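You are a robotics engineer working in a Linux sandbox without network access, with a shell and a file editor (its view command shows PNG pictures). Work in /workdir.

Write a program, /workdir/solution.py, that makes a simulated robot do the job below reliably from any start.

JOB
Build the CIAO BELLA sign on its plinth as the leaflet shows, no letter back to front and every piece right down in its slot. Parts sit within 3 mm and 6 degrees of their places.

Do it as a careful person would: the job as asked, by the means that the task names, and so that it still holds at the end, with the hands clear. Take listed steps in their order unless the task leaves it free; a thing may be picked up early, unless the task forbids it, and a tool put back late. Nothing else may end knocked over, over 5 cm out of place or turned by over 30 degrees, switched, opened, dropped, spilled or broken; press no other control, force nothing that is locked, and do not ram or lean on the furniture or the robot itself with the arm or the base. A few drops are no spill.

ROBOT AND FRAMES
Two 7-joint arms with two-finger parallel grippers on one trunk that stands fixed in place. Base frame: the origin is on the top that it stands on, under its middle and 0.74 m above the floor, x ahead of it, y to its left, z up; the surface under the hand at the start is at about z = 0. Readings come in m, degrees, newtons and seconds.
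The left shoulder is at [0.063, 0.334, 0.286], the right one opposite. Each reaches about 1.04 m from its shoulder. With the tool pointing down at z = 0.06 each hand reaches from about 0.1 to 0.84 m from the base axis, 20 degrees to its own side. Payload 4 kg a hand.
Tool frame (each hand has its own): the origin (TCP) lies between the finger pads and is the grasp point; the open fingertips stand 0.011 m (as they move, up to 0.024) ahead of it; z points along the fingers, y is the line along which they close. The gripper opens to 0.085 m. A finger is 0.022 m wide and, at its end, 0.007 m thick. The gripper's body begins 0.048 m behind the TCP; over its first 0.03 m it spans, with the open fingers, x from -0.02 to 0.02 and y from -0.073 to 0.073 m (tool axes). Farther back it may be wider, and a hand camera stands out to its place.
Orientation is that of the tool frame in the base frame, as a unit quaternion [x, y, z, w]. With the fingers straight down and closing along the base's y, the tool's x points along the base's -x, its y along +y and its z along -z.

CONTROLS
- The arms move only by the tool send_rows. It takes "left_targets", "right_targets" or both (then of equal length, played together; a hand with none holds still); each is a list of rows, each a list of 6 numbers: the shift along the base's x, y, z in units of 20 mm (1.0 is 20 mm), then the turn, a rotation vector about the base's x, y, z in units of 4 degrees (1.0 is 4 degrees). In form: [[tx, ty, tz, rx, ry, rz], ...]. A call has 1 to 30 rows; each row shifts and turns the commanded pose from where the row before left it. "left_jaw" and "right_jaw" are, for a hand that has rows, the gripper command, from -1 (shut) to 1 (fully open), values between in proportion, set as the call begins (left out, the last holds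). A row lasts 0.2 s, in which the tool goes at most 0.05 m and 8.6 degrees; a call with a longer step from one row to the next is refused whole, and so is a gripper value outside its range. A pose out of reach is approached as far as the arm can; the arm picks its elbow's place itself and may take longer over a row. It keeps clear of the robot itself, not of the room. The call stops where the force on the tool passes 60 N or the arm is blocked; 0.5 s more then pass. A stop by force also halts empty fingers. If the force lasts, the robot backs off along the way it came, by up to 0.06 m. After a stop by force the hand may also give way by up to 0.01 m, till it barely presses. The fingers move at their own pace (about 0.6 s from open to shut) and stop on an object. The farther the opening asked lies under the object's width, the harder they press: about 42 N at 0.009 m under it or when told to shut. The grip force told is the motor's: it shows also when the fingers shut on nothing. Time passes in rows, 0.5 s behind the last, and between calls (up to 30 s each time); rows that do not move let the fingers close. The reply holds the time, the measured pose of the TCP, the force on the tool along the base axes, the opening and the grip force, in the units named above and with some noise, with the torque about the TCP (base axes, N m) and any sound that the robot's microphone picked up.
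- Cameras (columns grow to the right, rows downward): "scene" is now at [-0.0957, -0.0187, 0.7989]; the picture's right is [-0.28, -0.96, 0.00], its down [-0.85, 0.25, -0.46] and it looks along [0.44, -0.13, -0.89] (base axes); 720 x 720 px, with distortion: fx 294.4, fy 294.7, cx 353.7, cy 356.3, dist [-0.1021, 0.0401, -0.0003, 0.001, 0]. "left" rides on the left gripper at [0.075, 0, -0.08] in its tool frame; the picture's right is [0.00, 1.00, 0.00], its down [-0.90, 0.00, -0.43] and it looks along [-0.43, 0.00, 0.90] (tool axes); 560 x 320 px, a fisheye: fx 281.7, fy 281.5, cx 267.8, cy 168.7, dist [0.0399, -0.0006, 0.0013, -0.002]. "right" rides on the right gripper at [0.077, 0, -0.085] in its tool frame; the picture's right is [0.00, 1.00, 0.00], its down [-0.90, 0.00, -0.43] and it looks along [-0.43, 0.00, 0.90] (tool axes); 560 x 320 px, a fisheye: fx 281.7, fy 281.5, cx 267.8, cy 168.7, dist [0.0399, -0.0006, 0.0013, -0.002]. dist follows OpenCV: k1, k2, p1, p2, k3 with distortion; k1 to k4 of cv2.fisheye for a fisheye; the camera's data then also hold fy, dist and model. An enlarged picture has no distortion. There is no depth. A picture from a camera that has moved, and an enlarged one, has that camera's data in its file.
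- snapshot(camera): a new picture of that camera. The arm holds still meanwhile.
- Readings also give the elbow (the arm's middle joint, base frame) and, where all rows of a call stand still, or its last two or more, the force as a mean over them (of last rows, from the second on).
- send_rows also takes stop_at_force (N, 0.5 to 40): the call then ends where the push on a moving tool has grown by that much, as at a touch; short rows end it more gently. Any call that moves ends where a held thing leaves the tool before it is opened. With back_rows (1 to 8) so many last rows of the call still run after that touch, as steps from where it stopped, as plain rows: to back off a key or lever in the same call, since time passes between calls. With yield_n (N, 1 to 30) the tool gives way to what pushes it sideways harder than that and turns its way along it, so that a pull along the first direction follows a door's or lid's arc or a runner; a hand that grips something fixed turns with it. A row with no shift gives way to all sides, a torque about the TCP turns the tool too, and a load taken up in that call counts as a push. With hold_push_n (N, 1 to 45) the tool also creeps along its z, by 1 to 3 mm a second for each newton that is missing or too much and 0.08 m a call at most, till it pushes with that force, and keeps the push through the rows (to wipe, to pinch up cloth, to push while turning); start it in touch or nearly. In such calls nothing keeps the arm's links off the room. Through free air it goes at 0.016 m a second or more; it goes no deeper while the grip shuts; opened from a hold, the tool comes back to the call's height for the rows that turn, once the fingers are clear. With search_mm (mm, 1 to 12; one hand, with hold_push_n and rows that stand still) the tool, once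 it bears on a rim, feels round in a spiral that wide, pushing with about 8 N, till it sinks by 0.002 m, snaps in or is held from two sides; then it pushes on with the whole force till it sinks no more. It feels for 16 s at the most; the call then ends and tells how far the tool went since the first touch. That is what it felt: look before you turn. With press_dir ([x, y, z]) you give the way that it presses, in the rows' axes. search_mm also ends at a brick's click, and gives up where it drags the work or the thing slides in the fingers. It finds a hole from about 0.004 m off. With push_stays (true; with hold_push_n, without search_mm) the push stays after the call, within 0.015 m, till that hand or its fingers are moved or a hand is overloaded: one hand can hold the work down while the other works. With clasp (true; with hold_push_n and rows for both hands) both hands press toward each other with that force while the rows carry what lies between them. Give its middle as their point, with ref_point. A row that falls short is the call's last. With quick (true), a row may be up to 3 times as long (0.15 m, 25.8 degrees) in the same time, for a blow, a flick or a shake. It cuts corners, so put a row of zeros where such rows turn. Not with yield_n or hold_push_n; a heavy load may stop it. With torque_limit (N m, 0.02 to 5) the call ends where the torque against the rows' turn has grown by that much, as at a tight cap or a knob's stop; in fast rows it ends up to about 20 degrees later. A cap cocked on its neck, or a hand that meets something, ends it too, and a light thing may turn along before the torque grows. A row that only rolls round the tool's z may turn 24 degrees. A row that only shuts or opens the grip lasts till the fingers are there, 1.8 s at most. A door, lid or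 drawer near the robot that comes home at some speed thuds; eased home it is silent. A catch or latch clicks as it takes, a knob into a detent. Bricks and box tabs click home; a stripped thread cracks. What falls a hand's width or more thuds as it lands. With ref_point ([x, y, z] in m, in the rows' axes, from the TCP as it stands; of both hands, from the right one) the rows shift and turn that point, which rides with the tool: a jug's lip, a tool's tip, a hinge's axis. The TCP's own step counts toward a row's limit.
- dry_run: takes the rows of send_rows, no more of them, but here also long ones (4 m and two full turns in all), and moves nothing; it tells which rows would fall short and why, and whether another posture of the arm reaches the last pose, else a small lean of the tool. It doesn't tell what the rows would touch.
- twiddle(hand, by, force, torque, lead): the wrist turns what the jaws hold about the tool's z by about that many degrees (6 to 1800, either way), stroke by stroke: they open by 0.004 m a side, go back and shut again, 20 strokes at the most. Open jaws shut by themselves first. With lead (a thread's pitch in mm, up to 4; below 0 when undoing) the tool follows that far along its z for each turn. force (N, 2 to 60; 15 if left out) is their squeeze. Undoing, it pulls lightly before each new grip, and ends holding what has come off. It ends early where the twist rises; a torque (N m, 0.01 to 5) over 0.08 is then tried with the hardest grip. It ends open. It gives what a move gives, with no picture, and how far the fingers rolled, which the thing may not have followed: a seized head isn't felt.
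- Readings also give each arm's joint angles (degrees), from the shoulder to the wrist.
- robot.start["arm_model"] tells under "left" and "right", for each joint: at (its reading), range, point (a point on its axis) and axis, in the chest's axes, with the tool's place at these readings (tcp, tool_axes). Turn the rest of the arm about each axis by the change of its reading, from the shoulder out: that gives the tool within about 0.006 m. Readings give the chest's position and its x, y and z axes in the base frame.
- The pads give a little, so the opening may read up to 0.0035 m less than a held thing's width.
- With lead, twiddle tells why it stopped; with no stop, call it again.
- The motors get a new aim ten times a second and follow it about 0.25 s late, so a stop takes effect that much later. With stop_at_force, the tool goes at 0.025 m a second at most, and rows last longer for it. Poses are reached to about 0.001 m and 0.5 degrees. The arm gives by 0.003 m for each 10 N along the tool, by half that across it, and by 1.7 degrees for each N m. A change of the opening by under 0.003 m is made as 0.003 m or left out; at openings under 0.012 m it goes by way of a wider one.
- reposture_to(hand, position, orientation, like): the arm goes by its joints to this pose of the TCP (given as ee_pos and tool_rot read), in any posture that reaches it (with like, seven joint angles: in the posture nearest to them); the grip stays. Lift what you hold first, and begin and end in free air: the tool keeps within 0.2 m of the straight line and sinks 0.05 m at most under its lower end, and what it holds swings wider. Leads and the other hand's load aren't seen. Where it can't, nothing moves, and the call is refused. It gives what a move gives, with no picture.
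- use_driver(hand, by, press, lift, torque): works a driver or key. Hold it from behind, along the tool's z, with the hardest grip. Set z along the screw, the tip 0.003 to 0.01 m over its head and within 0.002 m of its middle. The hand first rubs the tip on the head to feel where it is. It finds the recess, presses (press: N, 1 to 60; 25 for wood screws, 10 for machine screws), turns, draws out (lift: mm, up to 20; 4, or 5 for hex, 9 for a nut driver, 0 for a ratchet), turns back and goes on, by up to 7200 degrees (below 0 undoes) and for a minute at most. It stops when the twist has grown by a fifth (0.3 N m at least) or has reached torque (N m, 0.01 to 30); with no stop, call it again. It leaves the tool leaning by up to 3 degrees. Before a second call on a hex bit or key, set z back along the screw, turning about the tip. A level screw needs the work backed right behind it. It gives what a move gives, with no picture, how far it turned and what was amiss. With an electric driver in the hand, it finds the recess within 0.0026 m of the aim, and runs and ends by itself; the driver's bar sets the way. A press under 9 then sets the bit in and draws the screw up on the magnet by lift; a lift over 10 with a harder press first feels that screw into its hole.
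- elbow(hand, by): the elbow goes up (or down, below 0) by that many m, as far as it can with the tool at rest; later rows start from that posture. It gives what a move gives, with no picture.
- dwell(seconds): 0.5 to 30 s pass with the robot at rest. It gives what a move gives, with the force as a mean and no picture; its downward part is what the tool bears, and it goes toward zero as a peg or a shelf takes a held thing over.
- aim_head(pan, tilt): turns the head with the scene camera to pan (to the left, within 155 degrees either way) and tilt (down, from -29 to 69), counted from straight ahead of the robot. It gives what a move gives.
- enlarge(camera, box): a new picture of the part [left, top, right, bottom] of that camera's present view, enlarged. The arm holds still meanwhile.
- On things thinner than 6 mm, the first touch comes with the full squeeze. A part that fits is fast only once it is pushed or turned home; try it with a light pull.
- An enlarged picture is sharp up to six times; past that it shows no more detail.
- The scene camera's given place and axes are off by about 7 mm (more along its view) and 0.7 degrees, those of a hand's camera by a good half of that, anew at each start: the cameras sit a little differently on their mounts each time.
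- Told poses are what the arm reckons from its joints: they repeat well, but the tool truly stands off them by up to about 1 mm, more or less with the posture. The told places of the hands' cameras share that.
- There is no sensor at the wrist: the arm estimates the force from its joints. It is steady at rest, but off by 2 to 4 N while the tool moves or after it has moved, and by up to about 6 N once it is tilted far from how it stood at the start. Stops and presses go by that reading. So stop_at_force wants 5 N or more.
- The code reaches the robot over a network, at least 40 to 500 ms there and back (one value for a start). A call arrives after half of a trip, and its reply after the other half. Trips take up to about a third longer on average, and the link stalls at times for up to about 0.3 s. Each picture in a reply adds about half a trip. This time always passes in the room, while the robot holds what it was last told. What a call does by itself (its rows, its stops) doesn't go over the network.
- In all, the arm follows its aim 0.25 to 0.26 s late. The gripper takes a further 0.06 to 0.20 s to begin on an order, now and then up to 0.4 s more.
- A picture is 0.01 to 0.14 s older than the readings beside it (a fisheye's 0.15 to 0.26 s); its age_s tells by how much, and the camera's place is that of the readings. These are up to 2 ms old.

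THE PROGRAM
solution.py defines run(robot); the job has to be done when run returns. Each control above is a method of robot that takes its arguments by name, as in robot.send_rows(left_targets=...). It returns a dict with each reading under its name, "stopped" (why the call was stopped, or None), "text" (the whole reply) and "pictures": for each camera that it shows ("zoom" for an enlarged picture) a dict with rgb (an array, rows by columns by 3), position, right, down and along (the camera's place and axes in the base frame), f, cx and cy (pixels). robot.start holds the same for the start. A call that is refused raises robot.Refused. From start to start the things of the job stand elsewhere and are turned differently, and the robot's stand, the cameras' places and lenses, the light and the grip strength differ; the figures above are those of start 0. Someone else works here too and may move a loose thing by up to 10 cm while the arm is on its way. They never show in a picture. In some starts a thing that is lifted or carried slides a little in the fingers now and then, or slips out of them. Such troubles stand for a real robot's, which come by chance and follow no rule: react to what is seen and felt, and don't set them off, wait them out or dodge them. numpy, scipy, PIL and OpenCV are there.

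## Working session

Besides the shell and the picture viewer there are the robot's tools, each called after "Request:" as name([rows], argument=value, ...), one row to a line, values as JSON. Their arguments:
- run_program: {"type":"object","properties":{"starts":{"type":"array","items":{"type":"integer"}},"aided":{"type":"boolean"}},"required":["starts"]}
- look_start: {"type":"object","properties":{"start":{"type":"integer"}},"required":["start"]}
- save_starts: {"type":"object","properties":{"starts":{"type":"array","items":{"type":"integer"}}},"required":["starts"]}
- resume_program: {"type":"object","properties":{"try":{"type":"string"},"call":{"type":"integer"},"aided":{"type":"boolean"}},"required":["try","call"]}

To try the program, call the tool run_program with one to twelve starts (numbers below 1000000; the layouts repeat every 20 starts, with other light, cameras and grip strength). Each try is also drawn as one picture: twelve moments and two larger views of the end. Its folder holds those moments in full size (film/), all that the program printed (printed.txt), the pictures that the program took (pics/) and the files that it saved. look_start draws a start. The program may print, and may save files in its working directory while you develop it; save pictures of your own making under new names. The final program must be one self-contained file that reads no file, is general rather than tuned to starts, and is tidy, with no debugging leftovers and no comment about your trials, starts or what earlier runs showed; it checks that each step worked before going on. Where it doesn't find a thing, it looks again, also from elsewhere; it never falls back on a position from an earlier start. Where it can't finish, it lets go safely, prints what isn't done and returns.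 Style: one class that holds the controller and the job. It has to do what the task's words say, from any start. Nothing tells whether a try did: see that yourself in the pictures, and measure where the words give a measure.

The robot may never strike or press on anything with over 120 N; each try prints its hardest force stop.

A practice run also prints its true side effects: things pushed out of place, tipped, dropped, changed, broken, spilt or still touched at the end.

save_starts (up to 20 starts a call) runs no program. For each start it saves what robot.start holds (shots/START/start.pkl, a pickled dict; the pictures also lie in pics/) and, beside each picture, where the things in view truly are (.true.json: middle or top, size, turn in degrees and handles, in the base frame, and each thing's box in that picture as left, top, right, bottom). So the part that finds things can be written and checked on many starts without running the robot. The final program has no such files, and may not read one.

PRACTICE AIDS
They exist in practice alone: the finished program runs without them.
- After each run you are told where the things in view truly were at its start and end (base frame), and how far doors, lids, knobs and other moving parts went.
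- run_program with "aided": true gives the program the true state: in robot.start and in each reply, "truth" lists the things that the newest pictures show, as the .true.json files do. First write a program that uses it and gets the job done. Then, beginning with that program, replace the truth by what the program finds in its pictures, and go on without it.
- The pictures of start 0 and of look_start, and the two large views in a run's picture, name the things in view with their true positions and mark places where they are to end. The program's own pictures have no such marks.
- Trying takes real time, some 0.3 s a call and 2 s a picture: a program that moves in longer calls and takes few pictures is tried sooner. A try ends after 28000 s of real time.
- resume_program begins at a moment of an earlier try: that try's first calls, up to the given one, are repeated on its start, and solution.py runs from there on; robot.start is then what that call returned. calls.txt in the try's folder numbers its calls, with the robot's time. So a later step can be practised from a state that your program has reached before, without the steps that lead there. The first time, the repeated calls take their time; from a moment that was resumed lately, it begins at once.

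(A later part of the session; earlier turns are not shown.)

Request:
run_program(starts=[40,41,42,43,44,45,46,47,48,49,50,51])

```text
start 40: the program ran to its end; ended at 705 s after 394 calls; force stops 0; side effects: none; picture: runs/021_start40/film.png
truly, at the start (base frame, m): pink b letter middle [0.184, -0.52, 0.046], turned -64.0 degrees; pink e letter middle [0.317, 0.147, 0.046], turned 65.0 degrees; pink l letter middle [0.221, -0.426, 0.046], turned -64.0 degrees; pink l letter middle [0.413, 0.177, 0.046], turned 65.0 degrees; pink a letter middle [0.281, -0.548, 0.046], turned -64.0 degrees; wooden lemon middle [0.387, -0.432, 0.036], turned -114.0 degrees; blue c letter middle [0.385, 0.115, 0.046], turned 65.0 degrees; blue i letter middle [0.154, -0.459, 0.046], turned -64.0 degrees; blue a letter middle [0.374, 0.27, 0.046], turned -115.0 degrees; blue o letter middle [0.345, 0.209, 0.046], turned -115.0 degrees; wooden lemon middle [0.202, 0.208, 0.036], turned -50.0 degrees; slotted letter holder middle [0.218, -0.504, 0.011], turned -64.0 degrees; leaflet middle [0.593, -0.232, 0.133], turned -102.0 degrees; stepped sign plinth middle [0.308, -0.16, 0.046], turned -90.0 degrees; slotted letter holder middle [0.379, 0.193, 0.011], turned -115.0 degrees
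truly, at the end (base frame, m): pink b letter middle [0.275, -0.044, 0.05], turned -90.0 degrees; pink e letter middle [0.275, -0.102, 0.05], turned -90.0 degrees; pink l letter middle [0.275, -0.218, 0.05], turned -90.0 degrees; pink l letter middle [0.275, -0.16, 0.05], turned -90.0 degrees; pink a letter middle [0.275, -0.276, 0.05], turned -90.0 degrees; wooden lemon middle [0.337, -0.305, 0.112], turned 90.0 degrees; blue c letter middle [0.337, -0.073, 0.116], turned -90.0 degrees; blue i letter middle [0.337, -0.131, 0.116], turned -90.0 degrees; blue a letter middle [0.337, -0.189, 0.116], turned -90.0 degrees; blue o letter middle [0.337, -0.247, 0.116], turned -90.0 degrees; wooden lemon middle [0.337, -0.015, 0.112], turned 90.0 degrees; slotted letter holder middle [0.217, -0.504, 0.011], turned -64.0 degrees
The sign is built.
real 1551 s, cpu 163 s

start 41: the program ran to its end; ended at 1028 s after 452 calls; force stops 0; side effects: none; picture: runs/021_start41/film.png
truly, at the start (base frame, m): pink b letter middle [0.189, -0.354, 0.046], turned -101.0 degrees; pink e letter middle [0.201, 0.24, 0.046], turned 98.0 degrees; pink l letter middle [0.276, -0.301, 0.046], turned -101.0 degrees; pink l letter middle [0.266, 0.317, 0.046], turned 98.0 degrees; pink a letter middle [0.25, -0.434, 0.046], turned -101.0 degrees; wooden lemon middle [0.358, -0.447, 0.036], turned -147.0 degrees; blue c letter middle [0.275, 0.25, 0.046], turned 98.0 degrees; blue i letter middle [0.202, -0.287, 0.046], turned -101.0 degrees; blue a letter middle [0.183, 0.375, 0.046], turned -82.0 degrees; blue o letter middle [0.192, 0.307, 0.046], turned -82.0 degrees; wooden lemon middle [0.374, 0.28, 0.036], turned -108.0 degrees; leaflet middle [0.514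, 0.052, 0.133], turned -89.0 degrees; stepped sign plinth middle [0.258, -0.01, 0.046], turned -90.0 degrees; slotted letter holder middle [0.226, -0.361, 0.011], turned -101.0 degrees; slotted letter holder middle [0.229, 0.312, 0.011], turned -82.0 degrees
truly, at the end (base frame, m): pink b letter middle [0.225, 0.106, 0.05], turned -90.0 degrees; pink e letter middle [0.225, 0.048, 0.05], turned -90.0 degrees; pink l letter middle [0.225, -0.01, 0.05], turned -90.0 degrees; pink l letter middle [0.225, -0.068, 0.05], turned -90.0 degrees; pink a letter middle [0.225, -0.126, 0.05], turned -90.0 degrees; wooden lemon middle [0.287, -0.155, 0.112], turned 90.0 degrees; blue c letter middle [0.287, 0.077, 0.116], turned -91.0 degrees; blue i letter middle [0.287, 0.019, 0.116], turned -90.0 degrees; blue a letter middle [0.287, -0.039, 0.116], turned -90.0 degrees; blue o letter middle [0.287, -0.097, 0.116], turned -90.0 degrees; wooden lemon middle [0.287, 0.135, 0.112], turned 90.0 degrees; square green bottle middle [0.214, -0.885, 0.05], turned -70.0 degrees; slotted letter holder middle [0.226, -0.361, 0.011], turned -101.0 degrees; square yellow bottle middle [0.319, -0.885, 0.05], turned -82.0 degrees
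Setback: the pink A is not where it was.
Setback: the blue C is not where it was.
The sign is built.
real 1916 s, cpu 206 s

start 42: the program ran to its end; ended at 715 s after 339 calls; force stops 0; side effects: none; picture: runs/021_start42/film.png
truly, at the start (base frame, m): pink b letter middle [0.347, -0.437, 0.046], turned -75.0 degrees; pink e letter middle [0.284, 0.256, 0.046], turned 70.0 degrees; pink l letter middle [0.403, -0.352, 0.046], turned -75.0 degrees; pink l letter middle [0.378, 0.294, 0.046], turned 70.0 degrees; pink a letter middle [0.437, -0.483, 0.046], turned -75.0 degrees; wooden lemon middle [0.186, -0.192, 0.036], turned 100.0 degrees; blue c letter middle [0.355, 0.23, 0.046], turned 70.0 degrees; blue i letter middle [0.33, -0.371, 0.046], turned -75.0 degrees; blue a letter middle [0.331, 0.384, 0.046], turned -110.0 degrees; blue o letter middle [0.308, 0.32, 0.046], turned -110.0 degrees; wooden lemon middle [0.217, 0.329, 0.036], turned -26.0 degrees; leaflet middle [0.605, 0.04, 0.133], turned -78.0 degrees; stepped sign plinth middle [0.308, -0.06, 0.046], turned -90.0 degrees; slotted letter holder middle [0.383, -0.427, 0.011], turned -75.0 degrees; slotted letter holder middle [0.343, 0.307, 0.011], turned -110.0 degrees
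truly, at the end (base frame, m): pink b letter middle [0.275, 0.056, 0.05], turned -90.0 degrees; pink e letter middle [0.275, -0.002, 0.05], turned -90.0 degrees; pink l letter middle [0.275, -0.06, 0.05], turned -90.0 degrees; pink l letter middle [0.275, -0.118, 0.05], turned -90.0 degrees; pink a letter middle [0.275, -0.176, 0.05], turned -90.0 degrees; wooden lemon middle [0.337, 0.085, 0.112], turned -90.0 degrees; blue c letter middle [0.337, 0.027, 0.116], turned -90.0 degrees; blue i letter middle [0.337, -0.031, 0.116], turned -90.0 degrees; blue a letter middle [0.337, -0.089, 0.116], turned -90.0 degrees; blue o letter middle [0.337, -0.147, 0.116], turned -90.0 degrees; wooden lemon middle [0.337, -0.205, 0.112], turned 89.0 degrees; slotted letter holder middle [0.384, -0.427, 0.011], turned -75.0 degrees
The sign is built.
real 1455 s, cpu 156 s

start 43: the program ran to its end; ended at 773 s after 375 calls; force stops 0; side effects: none; picture: runs/021_start43/film.png
truly, at the start (base frame, m): pink b letter middle [0.373, -0.526, 0.046], turned -77.0 degrees; pink e letter middle [0.252, 0.092, 0.046], turned 91.0 degrees; pink l letter middle [0.431, -0.443, 0.046], turned -77.0 degrees; pink l letter middle [0.326, 0.161, 0.046], turned 91.0 degrees; pink a letter middle [0.462, -0.576, 0.046], turned -77.0 degrees; wooden lemon middle [0.414, -0.181, 0.036], turned -138.0 degrees; blue c letter middle [0.327, 0.093, 0.046], turned 91.0 degrees; blue i letter middle [0.358, -0.46, 0.046], turned -77.0 degrees; blue a letter middle [0.25, 0.228, 0.046], turned -89.0 degrees; blue o letter middle [0.251, 0.16, 0.046], turned -89.0 degrees; wooden lemon middle [0.159, 0.264, 0.036], turned 106.0 degrees; leaflet middle [0.617,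 -0.092, 0.133], turned -95.0 degrees; stepped sign plinth middle [0.308, -0.16, 0.046], turned -90.0 degrees; slotted letter holder middle [0.41, -0.518, 0.011], turned -77.0 degrees; slotted letter holder middle [0.288, 0.161, 0.011], turned -89.0 degrees
truly, at the end (base frame, m): pink b letter middle [0.275, -0.044, 0.05], turned -89.0 degrees; pink e letter middle [0.275, -0.102, 0.05], turned -90.0 degrees; pink l letter middle [0.275, -0.218, 0.05], turned -90.0 degrees; pink l letter middle [0.275, -0.16, 0.05], turned -90.0 degrees; pink a letter middle [0.275, -0.276, 0.05], turned -90.0 degrees; wooden lemon middle [0.337, -0.015, 0.112], turned 91.0 degrees; blue c letter middle [0.337, -0.073, 0.116], turned -90.0 degrees; blue i letter middle [0.337, -0.131, 0.116], turned -90.0 degrees; blue a letter middle [0.337, -0.189, 0.116], turned -90.0 degrees; blue o letter middle [0.337, -0.247, 0.116], turned -90.0 degrees; wooden lemon middle [0.337, -0.305, 0.112], turned 90.0 degrees; slotted letter holder middle [0.409, -0.518, 0.011], turned -77.0 degrees
Setback: the pink A is not where it was.
Setback: the blue C is not where it was.
The sign is built.
real 1594 s, cpu 178 s

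start 44: the program ran to its end; ended at 851 s after 482 calls; force stops 0; side effects: none; picture: runs/021_start44/film.png
truly, at the start (base frame, m): pink b letter middle [0.18, -0.373, 0.046], turned -94.0 degrees; pink e letter middle [0.151, 0.198, 0.046], turned 80.0 degrees; pink l letter middle [0.26, -0.311, 0.046], turned -94.0 degrees; pink l letter middle [0.237, 0.252, 0.046], turned 80.0 degrees; pink a letter middle [0.25, -0.446, 0.046], turned -94.0 degrees; wooden lemon middle [0.407, -0.526, 0.036], turned -102.0 degrees; blue c letter middle [0.224, 0.185, 0.046], turned 80.0 degrees; blue i letter middle [0.185, -0.305, 0.046], turned -94.0 degrees; blue a letter middle [0.175, 0.332, 0.046], turned -100.0 degrees; blue o letter middle [0.163, 0.265, 0.046], turned -100.0 degrees; wooden lemon middle [0.388, 0.354, 0.036], turned 156.0 degrees; leaflet middle [0.552, -0.043, 0.133], turned -99.0 degrees; stepped sign plinth middle [0.258, -0.06, 0.046], turned -90.0 degrees; slotted letter holder middle [0.2, 0.258, 0.011], turned -100.0 degrees; slotted letter holder middle [0.217, -0.376, 0.011], turned -94.0 degrees
truly, at the end (base frame, m): pink b letter middle [0.225, 0.056, 0.05], turned -91.0 degrees; pink e letter middle [0.225, -0.002, 0.05], turned -90.0 degrees; pink l letter middle [0.225, -0.06, 0.05], turned -90.0 degrees; pink l letter middle [0.225, -0.118, 0.05], turned -90.0 degrees; pink a letter middle [0.225, -0.176, 0.05], turned -90.0 degrees; wooden lemon middle [0.287, -0.205, 0.112], turned 90.0 degrees; blue c letter middle [0.287, 0.027, 0.116], turned -90.0 degrees; blue i letter middle [0.287, -0.031, 0.116], turned -90.0 degrees; blue a letter middle [0.287, -0.089, 0.116], turned -90.0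 degrees; blue o letter middle [0.287, -0.147, 0.116], turned -90.0 degrees; wooden lemon middle [0.287, 0.085, 0.112], turned -90.0 degrees; slotted letter holder middle [0.217, -0.376, 0.011], turned -94.0 degrees; square green bottle middle [0.214, -0.935, 0.05], turned -70.0 degrees
The sign is built.
real 1754 s, cpu 181 s

start 45: the program ran to its end; ended at 838 s after 405 calls; force stops 0; side effects: none; picture: runs/021_start45/film.png
truly, at the start (base frame, m): pink b letter middle [0.3, -0.294, 0.046], turned -103.0 degrees; pink e letter middle [0.297, 0.306, 0.046], turned 73.0 degrees; pink l letter middle [0.389, -0.246, 0.046], turned -103.0 degrees; pink l letter middle [0.389, 0.349, 0.046], turned 73.0 degrees; pink a letter middle [0.357, -0.378, 0.046], turned -103.0 degrees; wooden lemon middle [0.114, -0.178, 0.036], turned -140.0 degrees; blue c letter middle [0.369, 0.284, 0.046], turned 73.0 degrees; blue i letter middle [0.316, -0.228, 0.046], turned -103.0 degrees; blue a letter middle [0.338, 0.436, 0.046], turned -107.0 degrees; blue o letter middle [0.318, 0.371, 0.046], turned -107.0 degrees; wooden lemon middle [0.204, 0.336, 0.036], turned 141.0 degrees; slotted letter holder middle [0.354, 0.36, 0.011], turned -107.0 degrees; stepped sign plinth middle [0.308, 0.04, 0.046], turned -90.0 degrees; leaflet middle [0.609, -0.045, 0.133], turned -98.0 degrees; slotted letter holder middle [0.337, -0.303, 0.011], turned -103.0 degrees
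truly, at the end (base frame, m): pink b letter middle [0.275, 0.156, 0.05], turned -89.0 degrees; pink e letter middle [0.275, 0.098, 0.05], turned -90.0 degrees; pink l letter middle [0.275, -0.018, 0.05], turned -90.0 degrees; pink l letter middle [0.275, 0.04, 0.05], turned -90.0 degrees; pink a letter middle [0.275, -0.076, 0.05], turned -90.0 degrees; wooden lemon middle [0.337, 0.185, 0.112], turned 90.0 degrees; blue c letter middle [0.337, 0.127, 0.116], turned -90.0 degrees; blue i letter middle [0.337, 0.069, 0.116], turned -90.0 degrees; blue a letter middle [0.337, 0.011, 0.116], turned -90.0 degrees; blue o letter middle [0.337, -0.047, 0.116], turned -90.0 degrees; wooden lemon middle [0.337, -0.105, 0.112], turned 90.0 degrees; square green bottle middle [0.264, -0.835, 0.05], turned -70.0 degrees; square yellow bottle middle [0.369, -0.835, 0.05], turned -82.0 degrees; square blue bottle middle [0.264, -0.925, 0.05], turned -102.0 degrees
Setback: the blue C is not where it was.
Setback: the blue I is not where it was.
Setback: the blue I is not where it was.
The sign is built.
real 1746 s, cpu 247 s

start 46: the program ran to its end; ended at 789 s after 412 calls; force stops 0; side effects: none; picture: runs/021_start46/film.png
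truly, at the start (base frame, m): pink b letter middle [0.26, -0.571, 0.046], turned -74.0 degrees; pink e letter middle [0.275, 0.091, 0.046], turned 75.0 degrees; pink l letter middle [0.314, -0.485, 0.046], turned -74.0 degrees; pink l letter middle [0.365, 0.137, 0.046], turned 75.0 degrees; pink a letter middle [0.351, -0.616, 0.046], turned -74.0 degrees; wooden lemon middle [0.083, -0.421, 0.036], turned -169.0 degrees; blue c letter middle [0.347, 0.071, 0.046], turned 75.0 degrees; blue i letter middle [0.242, -0.505, 0.046], turned -74.0 degrees; blue a letter middle [0.31, 0.222, 0.046], turned -105.0 degrees; blue o letter middle [0.293, 0.156, 0.046], turned -105.0 degrees; wooden lemon middle [0.068, 0.175, 0.036], turned -20.0 degrees; leaflet middle [0.571, -0.157, 0.133], turned -85.0 degrees; slotted letter holder middle [0.297, -0.561, 0.011], turned -74.0 degrees; stepped sign plinth middle [0.258, -0.21, 0.046], turned -90.0 degrees; slotted letter holder middle [0.329, 0.147, 0.011], turned -105.0 degrees
truly, at the end (base frame, m): pink b letter middle [0.225, -0.094, 0.05], turned -89.0 degrees; pink e letter middle [0.225, -0.152, 0.05], turned -90.0 degrees; pink l letter middle [0.225, -0.268, 0.05], turned -90.0 degrees; pink l letter middle [0.225, -0.21, 0.05], turned -90.0 degrees; pink a letter middle [0.225, -0.326, 0.05], turned -91.0 degrees; wooden lemon middle [0.287, -0.355, 0.112], turned 90.0 degrees; blue c letter middle [0.287, -0.123, 0.116], turned -90.0 degrees; blue i letter middle [0.287, -0.181, 0.116], turned -91.0 degrees; blue a letter middle [0.287, -0.239, 0.116], turned -90.0 degrees; blue o letter middle [0.287, -0.297, 0.116], turned -90.0 degrees; wooden lemon middle [0.287, -0.065, 0.112], turned 91.0 degrees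; slotted letter holder middle [0.296, -0.561, 0.011], turned -74.0 degrees
The sign is built.
real 1601 s, cpu 184 s

start 47: the program ran to its end; ended at 915 s after 409 calls; force stops 0; side effects: none; picture: runs/021_start47/film.png
truly, at the start (base frame, m): pink b letter middle [0.225, -0.421, 0.046], turned -87.0 degrees; pink e letter middle [0.191, 0.248, 0.046], turned 89.0 degrees; pink l letter middle [0.297, -0.349, 0.046], turned -87.0 degrees; pink l letter middle [0.267, 0.315, 0.046], turned 89.0 degrees; pink a letter middle [0.304, -0.485, 0.046], turned -87.0 degrees; wooden lemon middle [0.41, -0.095, 0.036], turned -176.0 degrees; blue c letter middle [0.266, 0.247, 0.046], turned 89.0 degrees; blue i letter middle [0.222, -0.353, 0.046], turned -87.0 degrees; blue a letter middle [0.193, 0.384, 0.046], turned -91.0 degrees; blue o letter middle [0.192, 0.316, 0.046], turned -91.0 degrees; wooden lemon middle [0.393, 0.312, 0.036], turned 70.0 degrees; leaflet middle [0.58, -0.159, 0.133], turned -88.0 degrees; stepped sign plinth middle [0.258, -0.06, 0.046], turned -90.0 degrees; slotted letter holder middle [0.263, -0.419, 0.011], turned -87.0 degrees; slotted letter holder middle [0.23, 0.316, 0.011], turned -91.0 degrees
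truly, at the end (base frame, m): pink b letter middle [0.225, 0.056, 0.05], turned -90.0 degrees; pink e letter middle [0.225, -0.002, 0.05], turned -90.0 degrees; pink l letter middle [0.225, -0.118, 0.05], turned -90.0 degrees; pink l letter middle [0.224, -0.06, 0.05], turned -91.0 degrees; pink a letter middle [0.224, -0.176, 0.05], turned -90.0 degrees; wooden lemon middle [0.287, 0.085, 0.112], turned 90.0 degrees; blue c letter middle [0.287, 0.027, 0.116], turned -90.0 degrees; blue i letter middle [0.287, -0.031, 0.116], turned -90.0 degrees; blue a letter middle [0.286, -0.089, 0.116], turned -90.0 degrees; blue o letter middle [0.287, -0.147, 0.116], turned -90.0 degrees; wooden lemon middle [0.287, -0.205, 0.112], turned -89.0 degrees; slotted letter holder middle [0.262, -0.419, 0.011], turned -87.0 degrees; square green bottle middle [0.214, -0.935, 0.05], turned -70.0 degrees
Setback: the blue C is not where it was.
Setback: generator raised StopIteration.
The sign is built.
real 1791 s, cpu 177 s

start 48: the program ran to its end; ended at 682 s after 336 calls; force stops 0; side effects: none; picture: runs/021_start48/film.png
truly, at the start (base frame, m): pink b letter middle [0.158, -0.113, 0.046], turned -66.0 degrees; pink e letter middle [0.29, 0.496, 0.046], turned 79.0 degrees; pink l letter middle [0.199, -0.02, 0.046], turned -66.0 degrees; pink l letter middle [0.376, 0.549, 0.046], turned 79.0 degrees; pink a letter middle [0.255, -0.145, 0.046], turned -66.0 degrees; wooden lemon middle [0.359, 0.014, 0.036], turned -132.0 degrees; blue c letter middle [0.363, 0.482, 0.046], turned 79.0 degrees; blue i letter middle [0.131, -0.051, 0.046], turned -66.0 degrees; blue a letter middle [0.315, 0.629, 0.046], turned -101.0 degrees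; blue o letter middle [0.302, 0.562, 0.046], turned -101.0 degrees; wooden lemon middle [0.345, 0.774, 0.036], turned 108.0 degrees; leaflet middle [0.602, 0.223, 0.133], turned -94.0 degrees; stepped sign plinth middle [0.308, 0.24, 0.046], turned -90.0 degrees; slotted letter holder middle [0.339, 0.555, 0.011], turned -101.0 degrees; slotted letter holder middle [0.193, -0.098, 0.011], turned -66.0 degrees
truly, at the end (base frame, m): pink b letter middle [0.275, 0.356, 0.05], turned -90.0 degrees; pink e letter middle [0.275, 0.298, 0.05], turned -90.0 degrees; pink l letter middle [0.275, 0.24, 0.05], turned -90.0 degrees; pink l letter middle [0.275, 0.182, 0.05], turned -90.0 degrees; pink a letter middle [0.275, 0.124, 0.05], turned -90.0 degrees; wooden lemon middle [0.337, 0.095, 0.112], turned -90.0 degrees; blue c letter middle [0.337, 0.327, 0.116], turned -90.0 degrees; blue i letter middle [0.337, 0.269, 0.116], turned -90.0 degrees; blue a letter middle [0.337, 0.211, 0.116], turned -90.0 degrees; blue o letter middle [0.337, 0.153, 0.116], turned -90.0 degrees; wooden lemon middle [0.337, 0.385, 0.112], turned -90.0 degrees; square green bottle middle [0.264, -0.635, 0.05], turned -70.0 degrees; square blue bottle middle [0.264, -0.725, 0.05], turned -102.0 degrees; square yellow bottle middle [0.369, -0.635, 0.05], turned -82.0 degrees; square pink bottle middle [0.369, -0.725, 0.05], turned -87.0 degrees; slotted letter holder middle [0.339, 0.556, 0.011], turned -101.0 degrees
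The sign is built.
real 1376 s, cpu 134 s

start 49: the program ran to its end; ended at 713 s after 378 calls; force stops 0; side effects: none; picture: runs/021_start49/film.png
truly, at the start (base frame, m): pink b letter middle [0.315, -0.385, 0.046], turned -86.0 degrees; pink e letter middle [0.304, 0.219, 0.046], turned 88.0 degrees; pink l letter middle [0.385, -0.312, 0.046], turned -86.0 degrees; pink l letter middle [0.382, 0.284, 0.046], turned 88.0 degrees; pink a letter middle [0.394, -0.447, 0.046], turned -86.0 degrees; wooden lemon middle [0.518, -0.519, 0.036], turned -146.0 degrees; blue c letter middle [0.379, 0.216, 0.046], turned 88.0 degrees; blue i letter middle [0.31, -0.317, 0.046], turned -86.0 degrees; blue a letter middle [0.309, 0.355, 0.046], turned -92.0 degrees; blue o letter middle [0.307, 0.287, 0.046], turned -92.0 degrees; wooden lemon middle [0.114, 0.142, 0.036], turned -32.0 degrees; leaflet middle [0.574, -0.027, 0.133], turned -97.0 degrees; stepped sign plinth middle [0.308, -0.06, 0.046], turned -90.0 degrees; slotted letter holder middle [0.344, 0.285, 0.011], turned -92.0 degrees; slotted letter holder middle [0.352, -0.382, 0.011], turned -86.0 degrees
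truly, at the end (base frame, m): pink b letter middle [0.275, 0.056, 0.05], turned -90.0 degrees; pink e letter middle [0.275, -0.002, 0.05], turned -90.0 degrees; pink l letter middle [0.275, -0.06, 0.05], turned -90.0 degrees; pink l letter middle [0.275, -0.118, 0.05], turned -90.0 degrees; pink a letter middle [0.275, -0.176, 0.05], turned -90.0 degrees; wooden lemon middle [0.337, -0.205, 0.112], turned 89.0 degrees; blue c letter middle [0.337, 0.026, 0.116], turned -90.0 degrees; blue i letter middle [0.337, -0.031, 0.116], turned -90.0 degrees; blue a letter middle [0.337, -0.089, 0.116], turned -90.0 degrees; blue o letter middle [0.337, -0.147, 0.116], turned -90.0 degrees; wooden lemon middle [0.337, 0.085, 0.112], turned -90.0 degrees; slotted letter holder middle [0.352, -0.382, 0.011], turned -86.0 degrees
Setback: the pink L is not where it was.
Setback: the blue O is not where it was.
The sign is built.
real 1527 s, cpu 175 s

start 50: the program ran to its end; ended at 694 s after 357 calls; force stops 0; side effects: none; picture: runs/021_start50/film.png
truly, at the start (base frame, m): pink b letter middle [0.373, -0.484, 0.046], turned -85.0 degrees; pink e letter middle [0.22, 0.215, 0.046], turned 61.0 degrees; pink l letter middle [0.442, -0.41, 0.046], turned -85.0 degrees; pink l letter middle [0.319, 0.238, 0.046], turned 61.0 degrees; pink a letter middle [0.453, -0.545, 0.046], turned -85.0 degrees; wooden lemon middle [0.237, -0.47, 0.036], turned -15.0 degrees; blue c letter middle [0.286, 0.179, 0.046], turned 61.0 degrees; blue i letter middle [0.367, -0.416, 0.046], turned -85.0 degrees; blue a letter middle [0.286, 0.334, 0.046], turned -119.0 degrees; blue o letter middle [0.253, 0.274, 0.046], turned -119.0 degrees; wooden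 lemon middle [0.412, 0.0, 0.036], turned 166.0 degrees; leaflet middle [0.583, -0.069, 0.133], turned -93.0 degrees; slotted letter holder middle [0.41, -0.481, 0.011], turned -85.0 degrees; stepped sign plinth middle [0.308, -0.11, 0.046], turned -90.0 degrees; slotted letter holder middle [0.286, 0.256, 0.011], turned -119.0 degrees
truly, at the end (base frame, m): pink b letter middle [0.275, 0.006, 0.05], turned -90.0 degrees; pink e letter middle [0.275, -0.052, 0.05], turned -90.0 degrees; pink l letter middle [0.275, -0.11, 0.05], turned -90.0 degrees; pink l letter middle [0.275, -0.168, 0.05], turned -90.0 degrees; pink a letter middle [0.275, -0.226, 0.05], turned -90.0 degrees; wooden lemon middle [0.337, -0.255, 0.112], turned 90.0 degrees; blue c letter middle [0.337, -0.023, 0.116], turned -90.0 degrees; blue i letter middle [0.337, -0.081, 0.116], turned -90.0 degrees; blue a letter middle [0.337, -0.139, 0.116], turned -90.0 degrees; blue o letter middle [0.337, -0.197, 0.116], turned -90.0 degrees; wooden lemon middle [0.337, 0.035, 0.112], turned -90.0 degrees; slotted letter holder middle [0.409, -0.481, 0.011], turned -85.0 degrees
The sign is built.
real 1554 s, cpu 222 s

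start 51: the program ran to its end; ended at 762 s after 403 calls; force stops 0; side effects: none; picture: runs/021_start51/film.png
truly, at the start (base frame, m): pink b letter middle [0.301, -0.293, 0.046], turned -88.0 degrees; pink e letter middle [0.209, 0.309, 0.046], turned 113.0 degrees; pink l letter middle [0.374, -0.223, 0.046], turned -88.0 degrees; pink l letter middle [0.252, 0.401, 0.046], turned 113.0 degrees; pink a letter middle [0.377, -0.359, 0.046], turned -88.0 degrees; wooden lemon middle [0.443, -0.074, 0.036], turned -26.0 degrees; blue c letter middle [0.278, 0.338, 0.046], turned 113.0 degrees; blue i letter middle [0.299, -0.225, 0.046], turned -88.0 degrees; blue a letter middle [0.156, 0.434, 0.046], turned -67.0 degrees; blue o letter middle [0.183, 0.372, 0.046], turned -67.0 degrees; wooden lemon middle [0.171, 0.101, 0.036], turned -168.0 degrees; leaflet middle [0.617, -0.015, 0.133], turned -89.0 degrees; stepped sign plinth middle [0.308, 0.04, 0.046], turned -90.0 degrees; slotted letter holder middle [0.338, -0.292, 0.011], turned -88.0 degrees
truly, at the end (base frame, m): pink b letter middle [0.275, 0.156, 0.05], turned -90.0 degrees; pink e letter middle [0.275, 0.098, 0.05], turned -90.0 degrees; pink l letter middle [0.275, 0.04, 0.05], turned -90.0 degrees; pink l letter middle [0.275, -0.018, 0.05], turned -90.0 degrees; pink a letter middle [0.275, -0.076, 0.05], turned -90.0 degrees; wooden lemon middle [0.337, 0.185, 0.112], turned 90.0 degrees; blue c letter middle [0.337, 0.127, 0.116], turned -90.0 degrees; blue i letter middle [0.337, 0.069, 0.116], turned -90.0 degrees; blue a letter middle [0.337, 0.011, 0.116], turned -90.0 degrees; blue o letter middle [0.337, -0.047, 0.116], turned -90.0 degrees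; wooden lemon middle [0.337, -0.105, 0.112], turned 90.0 degrees; square green bottle middle [0.264, -0.835, 0.05], turned -70.0 degrees; slotted letter holder middle [0.214, 0.386, 0.011], turned -68.0 degrees; square yellow bottle middle [0.369, -0.835, 0.05], turned -82.0 degrees; square blue bottle middle [0.264, -0.925, 0.05], turned -102.0 degrees
Setback: the blue O is not where it was.
The sign is built.
real 1669 s, cpu 196 s
```

```bash
cd /workdir; wc -l src/*.py; grep -n "next(" src/*.py; cat dev/sum.sh
```

```text
   685 src/a_geom.py
   271 src/b_motion.py
   371 src/c_vision.py
   242 src/d_search.py
   172 src/e_plan.py
   276 src/f_job.py
  2017 total
src/d_search.py:44:                spot = next(point for point in ray if point[2] < self.support(point) + 0.035)
src/d_search.py:83:            colour, spot = next(fresh, (None, None))
src/f_job.py:262:            kind, slot = next((step for step in empty if tries[step] < PATIENCE), (None, None))
#!/bin/bash
# summary of a run's log
for d in "$@"; do echo "== $d"; grep -v "survey\|reposture.*True\|  loose\|  held\|  follow\|  + \|  check\|forget" $d/log.txt | cut -c1-190
python3 - $d/log.txt <<'P'
import sys,re
import numpy as np
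for l in open(sys.argv[1]):
    m=re.search(r'held d(\S+) slid \[(.*?)\] \[(.*?)\]',l)
    if m:
        v=np.array(m.group(2).split(),float); a=np.array(m.group(3).split(),float)
        if np.abs(v).max()>3.5 or np.abs(a).max()>5 or float(m.group(1))>.3: print(l.strip()[:150])
    m=re.search(r'loose .* d(\S+) s',l)
    if m and float(m.group(1))>.35: print(l.strip()[:150])
    if 'follow 12' in l: print(l.strip()[:150])
print([l for l in open(sys.argv[1]) if '  check' in l][-1:])
P
done
```

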